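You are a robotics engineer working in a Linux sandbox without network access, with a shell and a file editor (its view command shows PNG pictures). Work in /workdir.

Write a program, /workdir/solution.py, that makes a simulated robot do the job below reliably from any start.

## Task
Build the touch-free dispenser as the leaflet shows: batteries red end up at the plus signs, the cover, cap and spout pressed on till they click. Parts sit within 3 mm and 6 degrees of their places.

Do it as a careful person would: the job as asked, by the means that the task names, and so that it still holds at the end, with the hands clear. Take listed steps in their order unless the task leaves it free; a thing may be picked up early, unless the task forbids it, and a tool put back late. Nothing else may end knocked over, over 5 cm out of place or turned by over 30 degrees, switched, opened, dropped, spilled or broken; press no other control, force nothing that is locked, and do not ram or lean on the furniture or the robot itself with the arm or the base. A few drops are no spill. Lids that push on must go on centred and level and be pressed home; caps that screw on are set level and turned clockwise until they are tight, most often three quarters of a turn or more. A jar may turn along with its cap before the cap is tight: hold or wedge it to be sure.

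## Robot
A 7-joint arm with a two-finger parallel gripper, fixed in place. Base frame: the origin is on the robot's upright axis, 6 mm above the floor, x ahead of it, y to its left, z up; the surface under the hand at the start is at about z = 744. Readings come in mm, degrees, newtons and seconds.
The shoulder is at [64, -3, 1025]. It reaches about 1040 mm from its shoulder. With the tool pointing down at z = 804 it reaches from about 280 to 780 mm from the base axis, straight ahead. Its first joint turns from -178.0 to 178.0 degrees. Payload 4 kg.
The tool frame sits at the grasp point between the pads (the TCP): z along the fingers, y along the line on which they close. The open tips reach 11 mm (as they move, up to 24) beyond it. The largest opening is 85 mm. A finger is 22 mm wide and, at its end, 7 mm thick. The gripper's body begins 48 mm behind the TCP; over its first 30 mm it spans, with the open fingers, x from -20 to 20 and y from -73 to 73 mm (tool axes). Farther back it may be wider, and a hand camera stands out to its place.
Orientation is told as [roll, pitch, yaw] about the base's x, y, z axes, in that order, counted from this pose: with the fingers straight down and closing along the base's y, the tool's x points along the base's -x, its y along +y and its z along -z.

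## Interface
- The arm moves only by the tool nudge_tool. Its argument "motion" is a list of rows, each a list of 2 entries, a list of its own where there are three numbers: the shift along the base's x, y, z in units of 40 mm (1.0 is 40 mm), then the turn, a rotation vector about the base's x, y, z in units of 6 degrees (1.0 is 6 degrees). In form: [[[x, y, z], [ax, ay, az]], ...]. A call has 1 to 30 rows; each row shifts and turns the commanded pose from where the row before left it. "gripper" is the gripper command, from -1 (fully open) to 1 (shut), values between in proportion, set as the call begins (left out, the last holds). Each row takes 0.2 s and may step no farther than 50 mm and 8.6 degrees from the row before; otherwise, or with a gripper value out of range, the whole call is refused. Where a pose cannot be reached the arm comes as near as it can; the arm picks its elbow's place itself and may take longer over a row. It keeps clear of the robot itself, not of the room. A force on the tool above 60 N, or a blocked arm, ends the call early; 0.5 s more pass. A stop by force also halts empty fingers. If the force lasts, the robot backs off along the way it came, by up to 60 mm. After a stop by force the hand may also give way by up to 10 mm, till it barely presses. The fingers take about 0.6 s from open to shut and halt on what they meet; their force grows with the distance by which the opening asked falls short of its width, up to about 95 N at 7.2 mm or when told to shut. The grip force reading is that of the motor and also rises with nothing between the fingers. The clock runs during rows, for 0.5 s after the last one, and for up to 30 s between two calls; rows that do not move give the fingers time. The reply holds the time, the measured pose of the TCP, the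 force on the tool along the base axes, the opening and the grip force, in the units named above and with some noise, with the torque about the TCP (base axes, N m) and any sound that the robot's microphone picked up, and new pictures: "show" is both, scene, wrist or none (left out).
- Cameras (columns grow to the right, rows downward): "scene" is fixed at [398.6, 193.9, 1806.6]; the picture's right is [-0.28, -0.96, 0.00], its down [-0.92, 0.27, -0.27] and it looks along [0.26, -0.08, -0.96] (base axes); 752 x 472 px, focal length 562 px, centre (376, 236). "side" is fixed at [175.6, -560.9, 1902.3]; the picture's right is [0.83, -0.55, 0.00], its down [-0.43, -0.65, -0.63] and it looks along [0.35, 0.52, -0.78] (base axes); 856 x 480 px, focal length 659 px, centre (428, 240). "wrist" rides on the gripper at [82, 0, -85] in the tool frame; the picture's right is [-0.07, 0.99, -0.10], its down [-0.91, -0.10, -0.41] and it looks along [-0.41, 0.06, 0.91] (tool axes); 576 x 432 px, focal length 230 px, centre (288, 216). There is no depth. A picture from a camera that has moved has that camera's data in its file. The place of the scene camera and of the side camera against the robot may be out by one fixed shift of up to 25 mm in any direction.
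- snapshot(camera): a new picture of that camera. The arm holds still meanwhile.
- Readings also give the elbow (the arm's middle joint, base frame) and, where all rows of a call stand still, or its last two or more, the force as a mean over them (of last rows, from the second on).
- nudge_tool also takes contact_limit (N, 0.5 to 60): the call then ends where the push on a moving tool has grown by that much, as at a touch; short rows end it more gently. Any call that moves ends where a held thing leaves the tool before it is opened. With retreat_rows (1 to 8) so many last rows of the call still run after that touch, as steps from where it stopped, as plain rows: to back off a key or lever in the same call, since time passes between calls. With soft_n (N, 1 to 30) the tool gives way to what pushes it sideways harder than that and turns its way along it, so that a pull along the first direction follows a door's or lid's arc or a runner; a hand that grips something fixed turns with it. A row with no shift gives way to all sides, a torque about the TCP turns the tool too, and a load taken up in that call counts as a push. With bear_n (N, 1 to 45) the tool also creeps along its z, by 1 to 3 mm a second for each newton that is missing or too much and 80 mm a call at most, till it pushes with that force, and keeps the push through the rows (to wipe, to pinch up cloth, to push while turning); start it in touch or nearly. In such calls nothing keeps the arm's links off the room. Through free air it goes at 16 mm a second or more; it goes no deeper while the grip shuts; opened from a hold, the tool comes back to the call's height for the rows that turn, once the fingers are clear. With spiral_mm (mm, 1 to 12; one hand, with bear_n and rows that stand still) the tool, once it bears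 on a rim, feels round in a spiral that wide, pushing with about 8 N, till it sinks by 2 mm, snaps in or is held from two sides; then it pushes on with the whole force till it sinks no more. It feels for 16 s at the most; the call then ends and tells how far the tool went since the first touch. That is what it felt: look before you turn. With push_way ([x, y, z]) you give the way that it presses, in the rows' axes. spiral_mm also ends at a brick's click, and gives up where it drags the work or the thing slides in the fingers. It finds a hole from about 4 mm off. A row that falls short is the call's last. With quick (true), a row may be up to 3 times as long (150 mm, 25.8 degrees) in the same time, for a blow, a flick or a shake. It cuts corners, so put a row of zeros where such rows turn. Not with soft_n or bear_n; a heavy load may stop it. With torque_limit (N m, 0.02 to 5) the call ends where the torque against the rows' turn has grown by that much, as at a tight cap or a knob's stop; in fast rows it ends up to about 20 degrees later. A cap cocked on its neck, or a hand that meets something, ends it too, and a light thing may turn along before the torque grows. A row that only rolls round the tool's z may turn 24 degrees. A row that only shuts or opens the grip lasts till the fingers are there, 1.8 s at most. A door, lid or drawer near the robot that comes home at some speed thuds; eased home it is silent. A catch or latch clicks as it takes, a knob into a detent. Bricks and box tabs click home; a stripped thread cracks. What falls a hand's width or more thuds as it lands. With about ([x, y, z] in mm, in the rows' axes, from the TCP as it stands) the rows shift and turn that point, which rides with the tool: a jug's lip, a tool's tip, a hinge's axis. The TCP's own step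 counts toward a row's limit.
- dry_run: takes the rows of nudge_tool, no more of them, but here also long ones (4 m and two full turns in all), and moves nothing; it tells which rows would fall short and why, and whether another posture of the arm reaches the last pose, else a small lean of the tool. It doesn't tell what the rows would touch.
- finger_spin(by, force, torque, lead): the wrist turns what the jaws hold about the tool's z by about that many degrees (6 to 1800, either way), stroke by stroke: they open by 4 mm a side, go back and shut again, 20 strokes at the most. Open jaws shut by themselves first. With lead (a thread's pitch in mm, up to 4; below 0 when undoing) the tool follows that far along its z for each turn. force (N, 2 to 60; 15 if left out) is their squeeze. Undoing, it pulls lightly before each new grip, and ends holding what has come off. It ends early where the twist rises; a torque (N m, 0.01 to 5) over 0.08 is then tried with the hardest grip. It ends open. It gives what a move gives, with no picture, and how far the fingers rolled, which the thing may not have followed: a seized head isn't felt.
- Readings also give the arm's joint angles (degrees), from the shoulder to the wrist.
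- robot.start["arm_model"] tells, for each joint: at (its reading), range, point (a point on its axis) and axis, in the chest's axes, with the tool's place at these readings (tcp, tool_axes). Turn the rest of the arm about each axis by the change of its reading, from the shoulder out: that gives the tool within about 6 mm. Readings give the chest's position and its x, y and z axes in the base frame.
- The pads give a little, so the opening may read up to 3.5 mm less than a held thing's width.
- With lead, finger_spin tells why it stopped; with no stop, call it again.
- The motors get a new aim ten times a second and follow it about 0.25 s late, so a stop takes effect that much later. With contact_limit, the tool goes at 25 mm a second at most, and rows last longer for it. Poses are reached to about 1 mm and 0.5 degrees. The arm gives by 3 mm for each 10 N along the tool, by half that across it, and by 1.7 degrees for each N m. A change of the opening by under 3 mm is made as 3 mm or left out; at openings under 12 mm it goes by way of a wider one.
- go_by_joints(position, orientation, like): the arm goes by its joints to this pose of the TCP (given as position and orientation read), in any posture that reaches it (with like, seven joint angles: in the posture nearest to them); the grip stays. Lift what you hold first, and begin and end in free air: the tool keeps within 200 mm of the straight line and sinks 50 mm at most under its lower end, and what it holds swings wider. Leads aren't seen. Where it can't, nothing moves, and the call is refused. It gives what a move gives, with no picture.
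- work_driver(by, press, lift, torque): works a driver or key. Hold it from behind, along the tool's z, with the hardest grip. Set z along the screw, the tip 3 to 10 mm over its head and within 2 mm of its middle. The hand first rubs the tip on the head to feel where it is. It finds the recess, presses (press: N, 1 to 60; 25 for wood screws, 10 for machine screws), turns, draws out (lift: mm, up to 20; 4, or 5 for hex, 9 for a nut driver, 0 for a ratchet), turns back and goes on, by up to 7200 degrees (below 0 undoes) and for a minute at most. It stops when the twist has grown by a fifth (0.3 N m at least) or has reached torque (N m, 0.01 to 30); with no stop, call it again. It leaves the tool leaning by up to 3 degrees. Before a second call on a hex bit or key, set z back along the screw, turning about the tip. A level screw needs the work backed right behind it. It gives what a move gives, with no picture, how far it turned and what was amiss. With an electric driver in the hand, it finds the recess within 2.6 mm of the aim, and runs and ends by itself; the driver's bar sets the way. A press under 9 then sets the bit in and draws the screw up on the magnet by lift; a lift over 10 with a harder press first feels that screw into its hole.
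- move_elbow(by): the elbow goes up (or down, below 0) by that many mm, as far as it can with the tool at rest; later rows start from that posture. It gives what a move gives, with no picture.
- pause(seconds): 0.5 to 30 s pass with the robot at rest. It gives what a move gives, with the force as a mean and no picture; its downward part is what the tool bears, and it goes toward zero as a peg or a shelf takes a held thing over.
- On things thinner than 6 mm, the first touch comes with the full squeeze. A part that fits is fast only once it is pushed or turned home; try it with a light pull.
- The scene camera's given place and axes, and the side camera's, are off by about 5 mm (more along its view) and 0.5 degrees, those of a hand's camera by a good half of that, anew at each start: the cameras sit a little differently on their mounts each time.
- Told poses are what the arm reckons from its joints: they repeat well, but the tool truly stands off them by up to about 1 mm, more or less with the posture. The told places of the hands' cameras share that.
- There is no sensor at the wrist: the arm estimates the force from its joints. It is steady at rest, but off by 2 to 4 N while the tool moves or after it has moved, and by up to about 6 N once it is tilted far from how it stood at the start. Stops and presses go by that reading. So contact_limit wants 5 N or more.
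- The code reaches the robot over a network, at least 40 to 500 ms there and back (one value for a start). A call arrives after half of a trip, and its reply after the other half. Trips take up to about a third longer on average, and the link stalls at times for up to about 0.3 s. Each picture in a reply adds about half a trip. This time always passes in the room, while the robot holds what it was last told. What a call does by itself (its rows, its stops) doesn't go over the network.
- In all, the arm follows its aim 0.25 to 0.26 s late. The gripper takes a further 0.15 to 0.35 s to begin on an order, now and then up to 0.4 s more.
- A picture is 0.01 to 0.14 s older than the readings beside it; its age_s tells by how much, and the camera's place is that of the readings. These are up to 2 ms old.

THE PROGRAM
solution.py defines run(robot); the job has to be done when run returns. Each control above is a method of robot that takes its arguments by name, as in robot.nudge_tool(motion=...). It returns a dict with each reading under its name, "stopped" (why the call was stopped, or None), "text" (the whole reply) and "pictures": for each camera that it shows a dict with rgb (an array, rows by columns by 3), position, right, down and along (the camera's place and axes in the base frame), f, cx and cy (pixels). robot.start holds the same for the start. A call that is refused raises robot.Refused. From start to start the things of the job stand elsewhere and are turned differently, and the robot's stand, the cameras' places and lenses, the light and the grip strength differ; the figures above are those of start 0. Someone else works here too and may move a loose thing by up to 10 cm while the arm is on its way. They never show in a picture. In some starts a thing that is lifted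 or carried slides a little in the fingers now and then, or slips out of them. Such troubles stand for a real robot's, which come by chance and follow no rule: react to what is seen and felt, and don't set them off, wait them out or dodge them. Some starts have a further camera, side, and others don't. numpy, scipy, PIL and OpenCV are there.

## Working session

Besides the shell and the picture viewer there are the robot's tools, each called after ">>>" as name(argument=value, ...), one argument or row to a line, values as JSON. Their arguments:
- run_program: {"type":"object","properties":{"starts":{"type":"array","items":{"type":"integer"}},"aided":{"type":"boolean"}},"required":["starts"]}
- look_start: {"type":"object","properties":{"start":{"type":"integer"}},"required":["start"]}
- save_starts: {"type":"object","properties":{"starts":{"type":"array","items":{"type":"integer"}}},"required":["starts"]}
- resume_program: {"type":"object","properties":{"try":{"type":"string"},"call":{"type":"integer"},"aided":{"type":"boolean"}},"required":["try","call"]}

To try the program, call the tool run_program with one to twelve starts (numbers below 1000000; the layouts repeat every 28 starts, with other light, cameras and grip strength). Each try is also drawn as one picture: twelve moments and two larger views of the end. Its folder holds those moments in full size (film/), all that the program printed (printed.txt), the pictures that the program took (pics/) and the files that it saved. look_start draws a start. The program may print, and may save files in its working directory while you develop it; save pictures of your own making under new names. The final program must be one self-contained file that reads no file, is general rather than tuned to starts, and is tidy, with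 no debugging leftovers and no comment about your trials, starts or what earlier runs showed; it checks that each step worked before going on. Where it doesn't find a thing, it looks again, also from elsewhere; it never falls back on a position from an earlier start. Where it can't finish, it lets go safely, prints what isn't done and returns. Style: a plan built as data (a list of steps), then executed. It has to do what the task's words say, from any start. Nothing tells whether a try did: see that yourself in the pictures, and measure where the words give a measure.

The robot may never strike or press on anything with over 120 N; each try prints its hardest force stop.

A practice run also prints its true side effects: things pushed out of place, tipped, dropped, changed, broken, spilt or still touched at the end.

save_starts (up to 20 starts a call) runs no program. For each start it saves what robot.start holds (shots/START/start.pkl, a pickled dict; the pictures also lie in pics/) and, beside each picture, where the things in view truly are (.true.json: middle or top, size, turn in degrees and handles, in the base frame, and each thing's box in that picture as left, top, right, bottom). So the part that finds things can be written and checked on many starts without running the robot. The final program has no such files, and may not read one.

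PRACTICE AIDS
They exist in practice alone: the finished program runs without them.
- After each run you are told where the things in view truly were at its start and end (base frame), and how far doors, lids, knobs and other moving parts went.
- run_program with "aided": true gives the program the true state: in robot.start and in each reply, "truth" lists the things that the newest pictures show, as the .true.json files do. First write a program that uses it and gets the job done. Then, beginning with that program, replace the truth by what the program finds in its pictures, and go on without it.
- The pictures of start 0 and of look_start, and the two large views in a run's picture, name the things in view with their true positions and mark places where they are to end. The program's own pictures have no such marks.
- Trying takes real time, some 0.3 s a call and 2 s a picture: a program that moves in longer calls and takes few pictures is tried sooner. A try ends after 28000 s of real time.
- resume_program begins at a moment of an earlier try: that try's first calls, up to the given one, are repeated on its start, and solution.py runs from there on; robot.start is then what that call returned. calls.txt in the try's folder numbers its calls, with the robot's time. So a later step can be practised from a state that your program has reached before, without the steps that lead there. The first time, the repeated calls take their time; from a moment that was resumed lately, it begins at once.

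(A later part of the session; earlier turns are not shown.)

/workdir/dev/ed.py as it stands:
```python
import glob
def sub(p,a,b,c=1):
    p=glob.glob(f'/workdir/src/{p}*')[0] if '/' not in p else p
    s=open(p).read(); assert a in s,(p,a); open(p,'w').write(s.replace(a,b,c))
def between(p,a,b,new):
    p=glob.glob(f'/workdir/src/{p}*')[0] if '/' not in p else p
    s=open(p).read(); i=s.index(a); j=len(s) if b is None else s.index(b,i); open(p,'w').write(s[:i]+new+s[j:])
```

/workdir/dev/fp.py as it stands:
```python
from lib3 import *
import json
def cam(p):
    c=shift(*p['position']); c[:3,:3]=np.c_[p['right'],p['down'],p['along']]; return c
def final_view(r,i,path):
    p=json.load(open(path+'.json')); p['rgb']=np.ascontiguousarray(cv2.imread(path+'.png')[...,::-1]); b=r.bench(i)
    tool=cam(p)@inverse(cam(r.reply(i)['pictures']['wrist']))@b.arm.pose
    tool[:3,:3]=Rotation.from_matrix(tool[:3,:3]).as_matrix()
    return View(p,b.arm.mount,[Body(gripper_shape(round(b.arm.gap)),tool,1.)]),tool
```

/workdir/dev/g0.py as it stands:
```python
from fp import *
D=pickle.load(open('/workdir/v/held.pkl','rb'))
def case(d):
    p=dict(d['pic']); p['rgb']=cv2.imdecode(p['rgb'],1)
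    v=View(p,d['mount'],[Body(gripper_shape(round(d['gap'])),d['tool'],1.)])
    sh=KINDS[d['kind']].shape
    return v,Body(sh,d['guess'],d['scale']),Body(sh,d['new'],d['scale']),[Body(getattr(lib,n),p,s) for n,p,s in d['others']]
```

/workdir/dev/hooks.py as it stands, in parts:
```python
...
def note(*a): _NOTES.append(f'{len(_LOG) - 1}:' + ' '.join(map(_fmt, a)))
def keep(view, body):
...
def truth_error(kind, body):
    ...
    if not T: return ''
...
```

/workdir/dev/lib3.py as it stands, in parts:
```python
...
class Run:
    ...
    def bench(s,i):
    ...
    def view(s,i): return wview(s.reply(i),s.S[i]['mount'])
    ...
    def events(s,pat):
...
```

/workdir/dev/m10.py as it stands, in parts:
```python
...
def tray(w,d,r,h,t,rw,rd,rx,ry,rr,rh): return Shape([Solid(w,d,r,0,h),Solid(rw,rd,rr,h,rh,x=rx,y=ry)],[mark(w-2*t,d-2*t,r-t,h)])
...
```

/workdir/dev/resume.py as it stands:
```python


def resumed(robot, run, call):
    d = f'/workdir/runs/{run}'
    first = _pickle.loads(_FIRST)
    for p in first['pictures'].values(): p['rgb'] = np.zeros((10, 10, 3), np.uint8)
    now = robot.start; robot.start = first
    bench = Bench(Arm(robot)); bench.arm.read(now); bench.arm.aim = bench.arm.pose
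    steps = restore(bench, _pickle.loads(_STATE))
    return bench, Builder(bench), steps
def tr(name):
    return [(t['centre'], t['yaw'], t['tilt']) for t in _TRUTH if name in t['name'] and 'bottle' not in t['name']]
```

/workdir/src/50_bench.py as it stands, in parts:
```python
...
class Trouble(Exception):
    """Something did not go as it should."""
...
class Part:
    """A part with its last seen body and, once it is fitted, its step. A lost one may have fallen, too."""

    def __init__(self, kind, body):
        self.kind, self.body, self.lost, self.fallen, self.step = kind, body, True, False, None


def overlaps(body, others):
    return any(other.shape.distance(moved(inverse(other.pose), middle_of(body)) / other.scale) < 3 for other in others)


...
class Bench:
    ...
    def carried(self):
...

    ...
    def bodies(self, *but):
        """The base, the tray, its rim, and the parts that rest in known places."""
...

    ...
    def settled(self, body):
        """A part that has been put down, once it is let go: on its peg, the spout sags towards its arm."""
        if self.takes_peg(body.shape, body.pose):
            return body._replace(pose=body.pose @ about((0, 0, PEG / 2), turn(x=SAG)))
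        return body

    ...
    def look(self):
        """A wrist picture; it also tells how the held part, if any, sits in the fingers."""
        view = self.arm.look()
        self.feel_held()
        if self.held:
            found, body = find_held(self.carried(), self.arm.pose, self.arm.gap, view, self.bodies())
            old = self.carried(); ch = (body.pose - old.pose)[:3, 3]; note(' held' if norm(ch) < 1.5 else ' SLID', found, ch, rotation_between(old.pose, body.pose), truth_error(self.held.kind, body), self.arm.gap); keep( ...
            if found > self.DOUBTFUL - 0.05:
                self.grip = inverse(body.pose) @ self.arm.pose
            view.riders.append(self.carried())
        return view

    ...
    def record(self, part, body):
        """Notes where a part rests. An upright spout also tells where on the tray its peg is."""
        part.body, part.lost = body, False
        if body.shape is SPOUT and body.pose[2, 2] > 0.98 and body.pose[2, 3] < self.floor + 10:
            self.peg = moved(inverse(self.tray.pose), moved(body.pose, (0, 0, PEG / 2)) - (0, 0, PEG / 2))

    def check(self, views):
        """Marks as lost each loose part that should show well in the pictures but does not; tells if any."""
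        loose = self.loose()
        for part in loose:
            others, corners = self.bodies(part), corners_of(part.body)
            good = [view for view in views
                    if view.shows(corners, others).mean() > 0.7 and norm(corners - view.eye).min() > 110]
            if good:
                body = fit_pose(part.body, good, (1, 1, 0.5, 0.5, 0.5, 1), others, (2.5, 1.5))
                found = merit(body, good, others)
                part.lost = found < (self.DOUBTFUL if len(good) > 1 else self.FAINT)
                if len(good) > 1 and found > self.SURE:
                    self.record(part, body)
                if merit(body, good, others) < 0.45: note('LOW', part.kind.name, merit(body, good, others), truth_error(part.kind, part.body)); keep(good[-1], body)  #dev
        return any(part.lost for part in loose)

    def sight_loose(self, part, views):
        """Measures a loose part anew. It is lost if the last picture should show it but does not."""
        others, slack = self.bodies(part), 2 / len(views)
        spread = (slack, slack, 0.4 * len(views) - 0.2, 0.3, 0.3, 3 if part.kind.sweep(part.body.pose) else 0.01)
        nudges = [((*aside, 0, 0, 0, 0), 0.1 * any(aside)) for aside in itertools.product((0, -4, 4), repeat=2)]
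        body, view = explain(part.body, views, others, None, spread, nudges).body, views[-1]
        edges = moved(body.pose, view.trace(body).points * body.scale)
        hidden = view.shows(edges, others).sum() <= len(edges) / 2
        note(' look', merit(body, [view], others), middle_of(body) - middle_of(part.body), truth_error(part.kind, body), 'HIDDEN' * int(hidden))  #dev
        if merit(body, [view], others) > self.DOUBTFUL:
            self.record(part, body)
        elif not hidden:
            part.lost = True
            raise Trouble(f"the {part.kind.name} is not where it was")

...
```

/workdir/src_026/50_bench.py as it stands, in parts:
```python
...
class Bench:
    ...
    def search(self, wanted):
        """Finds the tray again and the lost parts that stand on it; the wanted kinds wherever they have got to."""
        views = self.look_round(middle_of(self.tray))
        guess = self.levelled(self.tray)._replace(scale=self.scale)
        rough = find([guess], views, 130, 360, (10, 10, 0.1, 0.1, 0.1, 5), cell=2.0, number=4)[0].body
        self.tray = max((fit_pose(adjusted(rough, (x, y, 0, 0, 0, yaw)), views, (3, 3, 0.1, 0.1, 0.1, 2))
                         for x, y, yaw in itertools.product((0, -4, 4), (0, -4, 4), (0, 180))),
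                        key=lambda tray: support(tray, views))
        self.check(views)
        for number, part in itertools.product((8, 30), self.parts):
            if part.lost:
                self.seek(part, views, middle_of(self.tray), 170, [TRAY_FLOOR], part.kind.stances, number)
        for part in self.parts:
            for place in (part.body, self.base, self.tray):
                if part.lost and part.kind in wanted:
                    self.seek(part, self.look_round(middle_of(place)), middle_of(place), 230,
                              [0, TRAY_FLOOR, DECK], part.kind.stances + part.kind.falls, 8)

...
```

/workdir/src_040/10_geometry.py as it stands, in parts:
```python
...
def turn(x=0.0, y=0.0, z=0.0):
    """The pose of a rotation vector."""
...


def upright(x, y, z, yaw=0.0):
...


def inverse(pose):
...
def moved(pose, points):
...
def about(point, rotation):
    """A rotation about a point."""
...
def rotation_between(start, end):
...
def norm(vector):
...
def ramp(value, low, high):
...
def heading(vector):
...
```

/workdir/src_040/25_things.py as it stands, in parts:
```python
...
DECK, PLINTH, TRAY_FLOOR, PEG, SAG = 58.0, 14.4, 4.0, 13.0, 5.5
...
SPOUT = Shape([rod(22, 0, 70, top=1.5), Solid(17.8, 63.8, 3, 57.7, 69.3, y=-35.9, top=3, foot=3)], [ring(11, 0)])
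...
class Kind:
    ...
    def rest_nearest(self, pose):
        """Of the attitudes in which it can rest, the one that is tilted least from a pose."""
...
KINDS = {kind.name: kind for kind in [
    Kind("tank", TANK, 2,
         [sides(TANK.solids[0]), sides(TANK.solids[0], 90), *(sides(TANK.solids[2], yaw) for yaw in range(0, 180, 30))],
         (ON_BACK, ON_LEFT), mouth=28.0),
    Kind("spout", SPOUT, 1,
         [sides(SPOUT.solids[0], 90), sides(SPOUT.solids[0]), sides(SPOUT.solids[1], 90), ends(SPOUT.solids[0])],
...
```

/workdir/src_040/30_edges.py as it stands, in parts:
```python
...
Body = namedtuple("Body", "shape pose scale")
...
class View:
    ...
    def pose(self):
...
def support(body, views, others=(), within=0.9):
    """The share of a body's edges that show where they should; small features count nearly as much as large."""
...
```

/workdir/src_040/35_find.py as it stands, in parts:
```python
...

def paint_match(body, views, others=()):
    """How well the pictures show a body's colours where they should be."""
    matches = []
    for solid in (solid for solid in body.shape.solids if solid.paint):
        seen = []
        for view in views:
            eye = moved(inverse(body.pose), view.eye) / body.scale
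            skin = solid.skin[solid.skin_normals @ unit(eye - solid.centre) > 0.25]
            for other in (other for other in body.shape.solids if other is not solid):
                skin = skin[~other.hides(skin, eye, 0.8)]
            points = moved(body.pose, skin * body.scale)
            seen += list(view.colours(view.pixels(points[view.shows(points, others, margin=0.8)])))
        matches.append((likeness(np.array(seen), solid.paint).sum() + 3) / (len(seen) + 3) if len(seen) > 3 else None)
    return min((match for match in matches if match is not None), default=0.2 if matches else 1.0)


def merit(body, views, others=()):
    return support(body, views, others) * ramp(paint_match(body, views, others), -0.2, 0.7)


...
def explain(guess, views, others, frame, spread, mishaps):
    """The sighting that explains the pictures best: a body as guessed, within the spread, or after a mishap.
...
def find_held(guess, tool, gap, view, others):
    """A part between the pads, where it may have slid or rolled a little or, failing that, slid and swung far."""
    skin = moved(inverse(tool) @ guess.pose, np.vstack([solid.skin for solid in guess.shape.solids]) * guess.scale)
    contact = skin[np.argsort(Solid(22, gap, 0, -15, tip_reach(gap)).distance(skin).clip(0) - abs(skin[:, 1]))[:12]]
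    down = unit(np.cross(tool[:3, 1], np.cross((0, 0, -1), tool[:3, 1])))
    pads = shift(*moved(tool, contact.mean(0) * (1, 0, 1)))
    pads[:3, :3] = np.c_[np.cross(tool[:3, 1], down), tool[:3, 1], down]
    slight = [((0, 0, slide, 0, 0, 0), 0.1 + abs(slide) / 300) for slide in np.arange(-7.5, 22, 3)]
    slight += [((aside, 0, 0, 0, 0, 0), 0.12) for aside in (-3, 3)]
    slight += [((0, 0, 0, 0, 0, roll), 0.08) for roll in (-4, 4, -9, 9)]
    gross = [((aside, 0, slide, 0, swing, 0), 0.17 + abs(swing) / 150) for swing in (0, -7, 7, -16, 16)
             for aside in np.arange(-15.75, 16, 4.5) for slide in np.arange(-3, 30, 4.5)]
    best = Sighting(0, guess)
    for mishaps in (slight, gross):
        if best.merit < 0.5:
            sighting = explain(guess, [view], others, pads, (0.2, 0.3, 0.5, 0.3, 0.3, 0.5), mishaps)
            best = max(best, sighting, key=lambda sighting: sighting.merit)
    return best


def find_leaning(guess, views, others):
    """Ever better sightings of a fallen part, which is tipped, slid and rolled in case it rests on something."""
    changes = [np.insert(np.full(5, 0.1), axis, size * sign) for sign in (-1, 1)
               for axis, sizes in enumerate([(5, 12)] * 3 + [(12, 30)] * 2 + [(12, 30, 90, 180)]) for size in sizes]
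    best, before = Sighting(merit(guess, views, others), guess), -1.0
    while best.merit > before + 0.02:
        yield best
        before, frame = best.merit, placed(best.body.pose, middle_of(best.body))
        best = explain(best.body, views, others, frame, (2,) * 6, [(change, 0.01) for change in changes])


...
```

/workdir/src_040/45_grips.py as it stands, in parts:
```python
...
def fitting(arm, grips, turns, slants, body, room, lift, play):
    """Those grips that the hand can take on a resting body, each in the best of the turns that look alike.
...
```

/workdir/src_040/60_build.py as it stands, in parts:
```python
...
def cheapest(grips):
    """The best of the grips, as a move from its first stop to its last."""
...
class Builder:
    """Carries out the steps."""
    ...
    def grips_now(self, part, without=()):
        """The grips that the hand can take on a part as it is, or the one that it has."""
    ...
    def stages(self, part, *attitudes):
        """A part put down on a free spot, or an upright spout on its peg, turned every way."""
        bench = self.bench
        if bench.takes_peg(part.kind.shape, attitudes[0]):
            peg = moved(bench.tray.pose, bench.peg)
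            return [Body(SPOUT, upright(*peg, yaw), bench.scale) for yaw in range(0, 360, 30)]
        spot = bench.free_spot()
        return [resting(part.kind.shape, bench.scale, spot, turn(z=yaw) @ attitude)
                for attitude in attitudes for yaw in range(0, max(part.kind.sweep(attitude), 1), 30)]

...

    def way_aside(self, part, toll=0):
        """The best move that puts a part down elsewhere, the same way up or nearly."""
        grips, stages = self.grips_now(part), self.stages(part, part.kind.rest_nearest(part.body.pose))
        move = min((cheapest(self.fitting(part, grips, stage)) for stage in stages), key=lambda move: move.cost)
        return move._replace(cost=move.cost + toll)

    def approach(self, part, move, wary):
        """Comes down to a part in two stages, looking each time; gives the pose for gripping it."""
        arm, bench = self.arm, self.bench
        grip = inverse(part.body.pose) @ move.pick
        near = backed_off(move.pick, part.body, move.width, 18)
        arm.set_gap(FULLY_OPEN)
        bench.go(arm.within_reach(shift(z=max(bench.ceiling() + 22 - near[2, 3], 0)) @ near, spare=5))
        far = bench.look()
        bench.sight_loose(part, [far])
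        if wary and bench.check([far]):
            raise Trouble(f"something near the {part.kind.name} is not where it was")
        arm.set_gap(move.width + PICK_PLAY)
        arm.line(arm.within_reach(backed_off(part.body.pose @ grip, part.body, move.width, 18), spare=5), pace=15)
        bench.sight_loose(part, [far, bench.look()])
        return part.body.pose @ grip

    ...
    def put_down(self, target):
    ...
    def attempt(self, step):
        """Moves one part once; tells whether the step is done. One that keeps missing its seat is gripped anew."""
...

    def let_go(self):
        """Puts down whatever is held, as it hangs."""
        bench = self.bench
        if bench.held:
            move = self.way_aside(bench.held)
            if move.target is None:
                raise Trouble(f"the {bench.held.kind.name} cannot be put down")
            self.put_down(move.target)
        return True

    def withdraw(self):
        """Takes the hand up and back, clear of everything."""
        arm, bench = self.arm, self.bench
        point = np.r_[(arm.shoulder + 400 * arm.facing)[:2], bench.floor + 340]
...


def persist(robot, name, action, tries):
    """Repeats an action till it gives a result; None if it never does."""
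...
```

```bash
cd /workdir && export OMP_NUM_THREADS=1 PYTHONPATH=$PYTHONPATH:dev && cat > /tmp/e.py <<'E'
from ed import *
sub('35','''def paint_match(body, views, others=()):
    """How well the pictures show a body's colours where they should be."""''','''def paint_match(body, views, others, unseen):
    """How well the pictures show a body's colours where they should be; `unseen` if none of them is in sight."""''')
sub('35','default=0.2 if matches else 1.0)','default=unseen if matches else 1.0)')
sub('35','''def merit(body, views, others=()):
    return support(body, views, others) * ramp(paint_match(body, views, others), -0.2, 0.7)''','''def merit(body, views, others=(), expected=False):
    """How well the pictures show a body, from 0 to 1. For one that is expected there, its edges alone will do."""
    return support(body, views, others) * ramp(paint_match(body, views, others, 0.65 if expected else 0.2), -0.2, 0.7)''')
between('35','''    slight = [((0, 0, slide''','def find_leaning','''    slight = [((0, 0, slide, 0, 0, 0), 0.085 + abs(slide) / 95) for slide in np.arange(-7.5, 22, 3)]
    slight += [((aside, 0, 0, 0, 0, 0), 0.12) for aside in (-3, 3)]
    slight += [((0, 0, 0, 0, 0, roll), 0.08) for roll in (-4, 4, -9, 9)]
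    slight += [((0, 0, slide, 0, 0, roll), 0.16) for roll in (-3, 3, -8, 8) for slide in (-3, 3)]
    gross = [((aside, 0, slide, 0, swing, 0), 0.25 + abs(swing) / 150) for swing in (0, -7, 7, -16, 16)
             for aside in np.arange(-15.75, 16, 4.5) for slide in np.arange(-3, 30, 4.5)]
    sightings = []
    for mishaps in (slight, gross):
        sightings.append(explain(guess, [view], others, pads, (0.2, 0.3, 0.5, 0.3, 0.3, 0.5), mishaps))
        body = max(sightings, key=lambda sighting: sighting.merit).body
        if merit(body, [view], others) > 0.5:
            return body
    return guess


''')
between('50','''            found, body = find_held(''','''            view.riders.append''','''            body = find_held(self.carried(), self.arm.pose, self.arm.gap, view, self.bodies())
            old = self.carried(); ch = (body.pose - old.pose)[:3, 3]; note(' held' if norm(ch) < 1.5 else ' SLID', merit(body, [view], self.bodies()), ch, rotation_between(old.pose, body.pose), truth_error(self.held.kind, body), self.arm.gap); keep(view, body)  #dev
            self.grip = inverse(body.pose) @ self.arm.pose
''')
sub('50','''    """A part with its last seen body and, once it is fitted, its step. A lost one may have fallen, too."""

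    def __init__(self, kind, body):
        self.kind, self.body, self.lost, self.fallen, self.step = kind, body, True, False, None
''','''    """A part with its last seen body and, once it is fitted, its step.

    A lost one may have fallen, too. An elusive one was missed in a picture, and then found in the same place.
    """

    def __init__(self, kind, body):
        self.kind, self.body, self.step = kind, body, None
        self.lost, self.fallen, self.elusive = True, False, False
''')
sub('50','''        part.body, part.lost = body, False
        if body.shape is SPOUT''','''        if part.lost:
            part.elusive = norm((body.pose - part.body.pose)[:3, 3]) < 3
        part.body, part.lost = body, False
        if body.shape is SPOUT''')
sub('50','found = merit(body, good, others)','found = merit(body, good, others, expected=True)')
sub('50','if merit(body, good, others) < 0.45: note(\'LOW\', part.kind.name, merit(body, good, others),','if found < 0.45: note(\'LOW\', part.kind.name, found,')
sub('50',"note(' look', merit(body, [view], others),","note(' look', merit(body, [view], others, True),")
sub('50','''        if merit(body, [view], others) > self.DOUBTFUL:
            self.record(part, body)
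        elif not hidden:''','''        if merit(body, [view], others, expected=True) > self.DOUBTFUL:
            self.record(part, body)
        elif not (hidden or part.elusive):''')
sub('50','''            return body._replace(pose=body.pose @ about((0, 0, PEG / 2), turn(x=SAG)))''','''            erect = upright(*moved(self.tray.pose, self.peg), heading(body.pose[:, 0]))
            return body._replace(pose=erect @ about((0, 0, PEG / 2), turn(x=SAG)))''')
sub('60','''        """A part put down on a free spot, or an upright spout on its peg, turned every way."""''','''        """A part put down on a free spot, or an upright spout on its peg, sagging or not; turned every way."""''')
sub('60','''            return [Body(SPOUT, upright(*peg, yaw), bench.scale) for yaw in range(0, 360, 30)]''','''            erect = [Body(SPOUT, upright(*peg, yaw), bench.scale) for yaw in range(0, 360, 20)]
            return erect + [bench.settled(body) for body in erect]''')
between('60','    def way_aside','    def approach','''    def way_aside(self, part, attitudes=(), toll=0):
        """The best move that puts a part down elsewhere, in one of the attitudes or else about the same way up."""
        grips, stages = self.grips_now(part), self.stages(part, *attitudes or [part.kind.rest_nearest(part.body.pose)])
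        move = min((cheapest(self.fitting(part, grips, stage)) for stage in stages), key=lambda move: move.cost)
        return move._replace(cost=move.cost + toll)

''')
between('60','    def let_go','    def withdraw','''    def let_go(self):
        """Puts down whatever is held: as it hangs if that can be done, else in any way that it can lie."""
        part, self.misses = self.bench.held, 0
        if part:
            moves = (self.way_aside(part, attitudes) for attitudes in ((), part.kind.falls))
            target = next((move.target for move in moves if np.isfinite(move.cost)), None)
            if target is None:
                raise Trouble(f"the {part.kind.name} cannot be put down")
            self.put_down(target)
        return True

''')
E
python3 /tmp/e.py && grep -n "paint_match\|settled(" src/*.py dev/hooks.py dev/t_*.py | cut -c1-160; cat > dev/g7.py <<'E'
from fp import *
for n,s in [(40,158),(35,139),(35,144),(42,162),(40,153),(40,150),(40,156),(40,148)]:
    r=Run(n,s); ev=[i for i,k,st,l in r.events(' held| SLID') if k and k.name=='spout']
    b=r.bench(ev[-1]); B=Builder(b); m=B.way_aside(b.held); print(s,m.cost,None if m.target is None else m.target[:3,2])
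E
python3 dev/g7.py; grep -n "def restore" -A22 dev/hooks.py
```

```text
src/35_find.py:22:def paint_match(body, views, others, unseen):
src/35_find.py:40:    return support(body, views, others) * ramp(paint_match(body, views, others, 0.65 if expected else 0.2), -0.2, 0.7)
src/50_bench.py:81:    def settled(self, body):
src/60_build.py:47:            return erect + [bench.settled(body) for body in erect]
src/60_build.py:55:        more = [cheapest(self.fitting(part, onward, self.bench.settled(stage))).cost for stage in stages]
src/60_build.py:178:        part.body = bench.settled(part.body)
158 0.40613314135931694 [-0.09 -0.02  1.  ]
139 0.5240882604668078 [-0.09 -0.02  1.  ]
144 0.7802724168378943 [-0.09  0.02  1.  ]
162 0.406242745147115 [-0.09  0.02  1.  ]
153 0.0046030202516478035 [ 0. -0.  1.]
150 0.14054324899212192 [-0.09 -0.02  1.  ]
156 0.5420388259118518 [-0.  0.  1.]
148 1.2675951041549198 [-0.   0.1  1. ]
26:def restore(b, s):
27-    steps = {step.name: step for step in plan_for([True, False, True, False])}
28-    b.floor, b.base, b.tray, b.peg, b.grip, b.width = s['floor'], Body(BASE, *s['base']), Body(TRAY, *s['tray']), s['peg'], s['grip'], s['width']
29-    b.arm.mount, b.arm.opening, b.parts = s['mount'], s['opening'], []
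30-    for name, body, lost, step in s['parts']:
31-        p = Part(KINDS[name], Body(KINDS[name].shape, *body)); p.lost, p.step = lost, steps.get(step); b.parts.append(p)
32-    b.held = None if s['held'] is None else b.parts[s['held']]
33-    return steps
34-class _Spy:
35-    def __init__(self, robot): self._r = robot; self.start = robot.start; self.Refused = robot.Refused; _LOG.append(self._slim(robot.start))
36-    def _slim(self, r):
37-        r = dict(r)
38-        r['pictures'] = {c: {**p, 'rgb': cv2.imencode('.png', np.asarray(p['rgb']))[1]} for c, p in (r.get('pictures') or {}).items()}
39-        return r
40-    def __getattr__(self, name):
41-        f = getattr(self._r, name)
42-        def call(**k):
43-            r = f(**k); _LOG.append({**self._slim(r), 'call': (name, k)})
44-            if _BENCH and _BENCH[0].parts: _STATES[len(_LOG) - 1] = _state(_BENCH[0])
45-            if r.get('truth'): _TRUTH[:] = r['truth']
46-            extra = [l for l in r['text'].split('\n') if l.split(':')[0] not in r and l.strip() and 'png' not in l]
47-            for key in r:
48-                if 'sound' in key or 'heard' in key: extra.append(f'{key}={r[key]}')
```

```bash
cd /workdir && export OMP_NUM_THREADS=1 PYTHONPATH=$PYTHONPATH:dev && cat > dev/g8.py <<'E'
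from g0 import *
k=int(sys.argv[1])
for d in D[k::2]:
    v,g,new,O=case(d)
    b=find_held(g,d['tool'],d['gap'],v,O); e=(b.pose-new.pose)[:3,3]; r=rotation_between(new.pose,b.pose)
    if norm(e)>1 or norm(r)>1.5 and KINDS[d['kind']].turns<24: print(d['n'],d['s'],d['i'],d['kind'],d['found'],f'old {merit(new,[v],O):.2f}',(new.pose-g.pose)[:3,3],rotation_between(g.pose,new.pose)[2].round(1),f'new {merit(b,[v],O):.2f}',(b.pose-g.pose)[:3,3],rotation_between(g.pose,b.pose)[2].round(1),flush=True)
print('done',k)
E
(timeout 560 python3 dev/g8.py 0 & timeout 560 python3 dev/g8.py 1; wait) | sort; cat dev/rs.py dev/t_on.py mk.sh
```

```text
31 118 198 tank 0.24 old 0.24 [-0.18  0.25  0.03] 0.0 new 0.77 [  4.44 -11.18 -22.82] -0.3
32 118 212 tank 0.65 old 0.77 [-0.54  0.09 -1.44] -0.1 new 0.64 [-0.41 -0.1  -0.09] -0.2
32 125 317 spout 0.51 old 0.63 [ 0.04  0.04 -4.42] 0.7 new 0.50 [ 0.09 -0.06  0.  ] 0.5
32 131 250 tank 0.61 old 0.69 [-0.51  0.04 -1.33] -1.0 new 0.79 [ 0.3   0.47 -3.81] 0.0
32 131 252 tank 0.67 old 0.78 [ 0.14  0.05 -2.6 ] 0.4 new 0.66 [-0.39 -0.29 -0.73] 0.4
32 134 64 battery 0.6 old 0.71 [-0.02  0.09  1.44] 0.0 new 0.84 [-0.05 -0.04 -0.55] -2.9
35 135 249 tank 0.68 old 0.80 [ 1.03 -0.76 -0.43] -0.1 new 0.67 [ 0.18 -0.36 -0.06] -0.1
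35 140 154 pump 0.77 old 0.89 [-0.56  0.5  -1.91] -0.0 new 0.76 [-0.36  0.1  -0.04] -0.0
40 148 268 grille 0.26 old 0.43 [ 4.85 14.86  2.86] 0.0 new 0.00 [0. 0. 0.] 0.0
40 148 366 spout 0.47 old 0.55 [-0.04  0.02  0.16] 4.2 new 0.65 [0.29 0.05 2.61] 5.1
40 154 159 pump 0.63 old 0.75 [-0.38 -0.16 -3.05] -0.1 new 0.74 [-0.1  -0.26 -1.42] -0.1
41 162 349 spout 0 old 0.52 [ 0.   0.  -2.3] 0.0 new 0.56 [-0.56  2.1  -0.07] -0.1
41 162 351 spout 0 old 0.51 [ 0.   0.  -2.3] 0.0 new 0.65 [-0.17  0.11 -2.56] -2.6
41 162 354 spout 0 old 0.55 [ 0.   0.  -2.3] 0.0 new 0.72 [-0.13  0.03 -2.55] -2.6
41 162 360 spout 0 old 0.47 [ 0.   0.  -2.3] 0.0 new 0.66 [-0.15  0.14 -2.59] -2.8
41 162 362 spout 0 old 0.51 [ 0.   0.  -2.3] 0.0 new 0.67 [-0.15  0.06 -2.55] -2.7
done 0
done 1
import sys,pickle,glob
run,call,test=sys.argv[1:4]
L=pickle.load(open(f'runs/{run}/log.pkl','rb')); S=pickle.load(open(f'runs/{run}/states.pkl','rb'))
f=L[0]
for p in f['pictures'].values(): p['rgb']=None
s=''.join(open(x).read() for x in sorted(glob.glob('src/*.py'))+['dev/hooks.py','dev/resume.py'])
s+=f'\n_FIRST={pickle.dumps(f)!r}\n_STATE={pickle.dumps(S[min(int(call)+1,max(S))])!r}\n'+open(test).read()+f'\ndef _run(robot): test(robot,*resumed(robot,"{run}",{call}))\n'
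open('solution.py','w').write(s)
def test(robot,bench,builder,steps):
    for p in bench.parts: p.fallen = p.lost
    done={p.step.name for p in bench.parts if p.step}
    for step in [s for s in steps.values() if s.name not in done][:1]:
        print(step.name, persist(robot, step.name, lambda: builder.attempt(step), 6))
#!/bin/sh
cd /workdir
if [ "$1" = final ]; then cat src/*.py | grep -v '#dev$' > solution.py; else cat src/*.py dev/hooks.py $1 > solution.py; fi
python -c "import ast;ast.parse(open('solution.py').read())"; wc -l solution.py
```

```bash
cd /workdir && export OMP_NUM_THREADS=1 PYTHONPATH=$PYTHONPATH:dev && python3 - <<'E'
from ed import *
sub('35','0.085 + abs(slide) / 95','0.1 + (slide / 38) ** 2')
E
sed -i 's/^for d in D\[k::2\]:/for d in [d for d in D if d["found"]<.78][k::2]:/' dev/g8.py
(timeout 560 python3 dev/g8.py 0 & timeout 560 python3 dev/g8.py 1; wait) | sort; cat dev/resume.py; tail -25 runs/040_start158/notes.txt | cut -c1-150; tail -8 dev/hooks.py
```

```text
31 118 198 tank 0.24 old 0.24 [-0.18  0.25  0.03] 0.0 new 0.77 [  4.44 -11.18 -22.82] -0.3
32 131 250 tank 0.61 old 0.69 [-0.51  0.04 -1.33] -1.0 new 0.79 [ 0.3   0.47 -3.81] 0.0
32 134 64 battery 0.6 old 0.71 [-0.02  0.09  1.44] 0.0 new 0.84 [-0.05 -0.04 -0.55] -2.9
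40 148 268 grille 0.26 old 0.43 [ 4.85 14.86  2.86] 0.0 new 0.00 [0. 0. 0.] 0.0
40 148 366 spout 0.47 old 0.55 [-0.04  0.02  0.16] 4.2 new 0.65 [0.29 0.05 2.61] 5.1
40 154 159 pump 0.63 old 0.75 [-0.38 -0.16 -3.05] -0.1 new 0.74 [-0.1  -0.26 -1.42] -0.1
41 162 349 spout 0 old 0.52 [ 0.   0.  -2.3] 0.0 new 0.56 [-0.56  2.1  -0.07] -0.1
41 162 354 spout 0 old 0.55 [ 0.   0.  -2.3] 0.0 new 0.72 [-0.13  0.03 -2.55] -2.6
41 162 360 spout 0 old 0.47 [ 0.   0.  -2.3] 0.0 new 0.66 [-0.15  0.14 -2.59] -2.8
41 162 362 spout 0 old 0.51 [ 0.   0.  -2.3] 0.0 new 0.67 [-0.15  0.06 -2.55] -2.7
done 0
done 1


def resumed(robot, run, call):
    d = f'/workdir/runs/{run}'
    first = _pickle.loads(_FIRST)
    for p in first['pictures'].values(): p['rgb'] = np.zeros((10, 10, 3), np.uint8)
    now = robot.start; robot.start = first
    bench = Bench(Arm(robot)); bench.arm.read(now); bench.arm.aim = bench.arm.pose
    steps = restore(bench, _pickle.loads(_STATE))
    return bench, Builder(bench), steps
def tr(name):
    return [(t['centre'], t['yaw'], t['tilt']) for t in _TRUTH if name in t['name'] and 'bottle' not in t['name']]
287: WRIGGLE 0.89 None [0.20 -1.50 4.40] [0.98 0.22]
288:  push [652.50 76.40 889.70] [-0.30 -2.00 8.50] 1
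289:  push [652.50 76.60 889.60] [-0.80 -2.30 11.10] 1
290:  push [652.40 76.40 889.40] [-0.90 -1.40 14.90] 1
291:  push [652.50 76.70 889.10] [-0.50 -2.10 18.90] 1
292:   >> heard=snap
292:  push [652.20 76.70 888.30] [-2.30 -1.70 21.40] 2
296: seated 0.95 [0.41 0.45 -0.20] [0.46 0.18 0.06]  True
296:== spout spout 1.38 True lean 8.79 w 21.45 t 706.50
299: look 0.69 [-0.81 0.07 -0.02]  
302: look 0.75 [0.03 -0.20 -0.62]  
303: down [-0.47 0.24 -0.61] False
304: grip 0.15 35.40 [0.15 -1.56 0.68]
305: grip 0.15 68.00 [0.15 -1.60 0.63]
306: lift [-0.40 -2.40 0.00]
308: held 0.67 [0.05 0.14 -0.09] [-0.11 -0.03 0.29]  21.60
310: held 0.76 [0.28 -0.05 -0.38] [-0.10 -0.14 0.28]  21.60
310: host 0.68 [0.16 0.14 -0.00]
311: align [-0.06 -0.06] [0.01 0.17 0.09]
312: in -0.70 of 12.67 False [-2.30 -2.00 5.70] 2
313:   >> heard=snap
313:  push [599.70 73.20 882.10] [-3.00 -2.00 8.40] 3
317: FOLLOW 0.96 0.85 [0.08 0.10 -0.02] [-0.00 0.03 0.01]
317: seated 0.83 [0.29 0.13 -0.49] [0.09 -0.11 0.16]  True
318:cpu 90.85
        return call
_run = run
def run(robot):
    try: _run(_Spy(robot))
    except Exception: note(_tb.format_exc()); print(_tb.format_exc()[-500:])
    finally:
        note('cpu', _time.process_time())
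        open('notes.txt', 'w').write('\n'.join(_NOTES) + '\n'); _pickle.dump(_LOG, open('log.pkl', 'wb')); _pickle.dump(_KEPT, open('kept.pkl', 'wb')); _pickle.dump(_STATES, open('states.pkl', 'wb'))
```

```bash
cd /workdir && cat > dev/t_peg.py <<'E'
def test(robot,bench,builder,steps):
    builder.misses=2
    step=steps['spout']
    print(step.name, persist(robot, step.name, lambda: builder.attempt(step), 6))
    builder.withdraw()
E
python3 dev/rs.py 040_start158 310 dev/t_peg.py; sed -n 306,314p runs/040_start158/calls.txt | cut -c1-140
```

```text
306 732.0 s nudge_tool
307 737.2 s nudge_tool
308 738.5 s nudge_tool
309 740.6 s nudge_tool
310 741.8 s nudge_tool
311 744.3 s nudge_tool
312 746.8 s nudge_tool
313 748.2 s nudge_tool
314 749.3 s nudge_tool
```

>>> resume_program(
  try="040_start158",
  call=310,
)

```text
start 158: the program ran to its end; ended at 823 s after 36 calls; force stops 0; side effects: none; picture: runs/043_start158/film.png
truly, at the start (base frame, mm): dispenser base middle [613.0, 75.0, 776.0], turned -87.0 degrees; battery middle [554.0, 350.0, 776.0], turned -141.0 degrees; battery middle [583.0, 318.0, 776.0], turned 7.0 degrees; battery middle [568.0, 273.0, 776.0], turned -8.0 degrees; battery middle [597.0, 253.0, 776.0], turned -27.0 degrees; drip grille middle [736.0, 279.0, 759.0], turned -177.0 degrees; pump cartridge middle [635.0, 253.0, 787.0], turned -79.0 degrees; soap tank middle [710.0, 367.0, 800.0], turned -121.0 degrees; tank strainer middle [606.0, 197.0, 770.0], turned 114.0 degrees; battery cover middle [625.0, 324.0, 758.0], turned -57.0 degrees; tank cap middle [666.0, 205.0, 764.0], turned -134.0 degrees; dispenser spout middle [752.0, 228.0, 784.0], turned -78.0 degrees
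truly, at the end (base frame, mm): dispenser base middle [613.0, 75.0, 776.0], turned -87.0 degrees; battery middle [701.0, 52.0, 789.0], turned 131.0 degrees; battery middle [699.0, 88.0, 789.0], turned -81.0 degrees; battery middle [699.0, 71.0, 789.0], turned 144.0 degrees; battery middle [698.0, 105.0, 789.0], turned 93.0 degrees; drip grille middle [546.0, 71.0, 761.0], turned -88.0 degrees; pump cartridge middle [602.0, 74.0, 804.0], turned -87.0 degrees; soap tank middle [652.0, 77.0, 829.0], turned -87.0 degrees; tank strainer middle [653.0, 77.0, 867.0], turned -83.0 degrees; battery cover middle [699.0, 79.0, 811.0], turned 93.0 degrees; tank cap middle [652.0, 77.0, 877.0], turned -114.0 degrees; dispenser spout middle [576.0, 73.0, 862.0], turned -87.0 degrees; dispenser parts tray middle [672.0, 292.0, 760.0], turned -78.0 degrees
truly, parts that move: white spray button slides from 0 (shut) to 5 (open) mm: -0 at the start, -0 to -0 on the way, -0 at the end; blue spray button slides from 0 (shut) to 5 (open) mm: -0 at the start, -0 to -0 on the way, -0 at the end
spout True
```

```bash
cd /workdir && cut -c1-130 runs/043_start158/notes.txt; ./mk.sh
```

```text
2: held 0.84 [0.29 0.31 -0.19] [0.01 -0.17 0.33]  21.60
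4: held 0.80 [0.19 -0.12 0.15] [-0.02 -0.11 0.22]  21.60
5: align [0.53 -0.42] [0.08 -0.35 0.04]
6: align [-0.63 0.61] [0.41 0.10 0.02]
7: align [0.07 -0.09] [0.41 0.10 0.02]
8: in 0.15 of 12.67 False [-0.40 -2.30 5.50] 0
10:== spout spout 0.80 True lean 11.50 w 21.45 t 768.40
13: look 0.92 [-1.13 -0.01 0.01]  
16: look 0.90 [0.18 -0.16 -0.00]  
17: down [0.69 -0.27 -0.59] False
18: grip 0.15 34.90 [0.82 -1.73 1.03]
19: grip 0.15 68.10 [0.80 -1.71 0.96]
20: lift [-0.90 -1.50 0.20]
22: held 0.77 [0.08 0.11 -0.44] [-0.02 0.01 -0.30]  21.60
24: held 0.79 [0.31 0.10 -0.35] [-0.03 -0.17 0.11]  21.60
24: host 0.72 [0.20 0.10 -0.01]
25: align [0.01 -0.42] [-0.13 -0.15 0.20]
26: align [-0.19 -0.42] [-0.13 -0.15 0.20]
27: align [0.41 0.38] [-0.13 -0.15 0.20]
28: align [-0.19 -0.42] [-0.13 -0.15 0.20]
30: in -0.86 of 12.67 False [-1.60 -0.80 4.90] 0
31:   >> heard=snap
31:  push [601.50 73.20 882.20] [-3.40 -1.40 9.70] 1
35: seated 0.83 [0.14 0.11 -0.39] [-0.17 0.30 -0.12]  True
36:cpu 9.50
1912 solution.py
```

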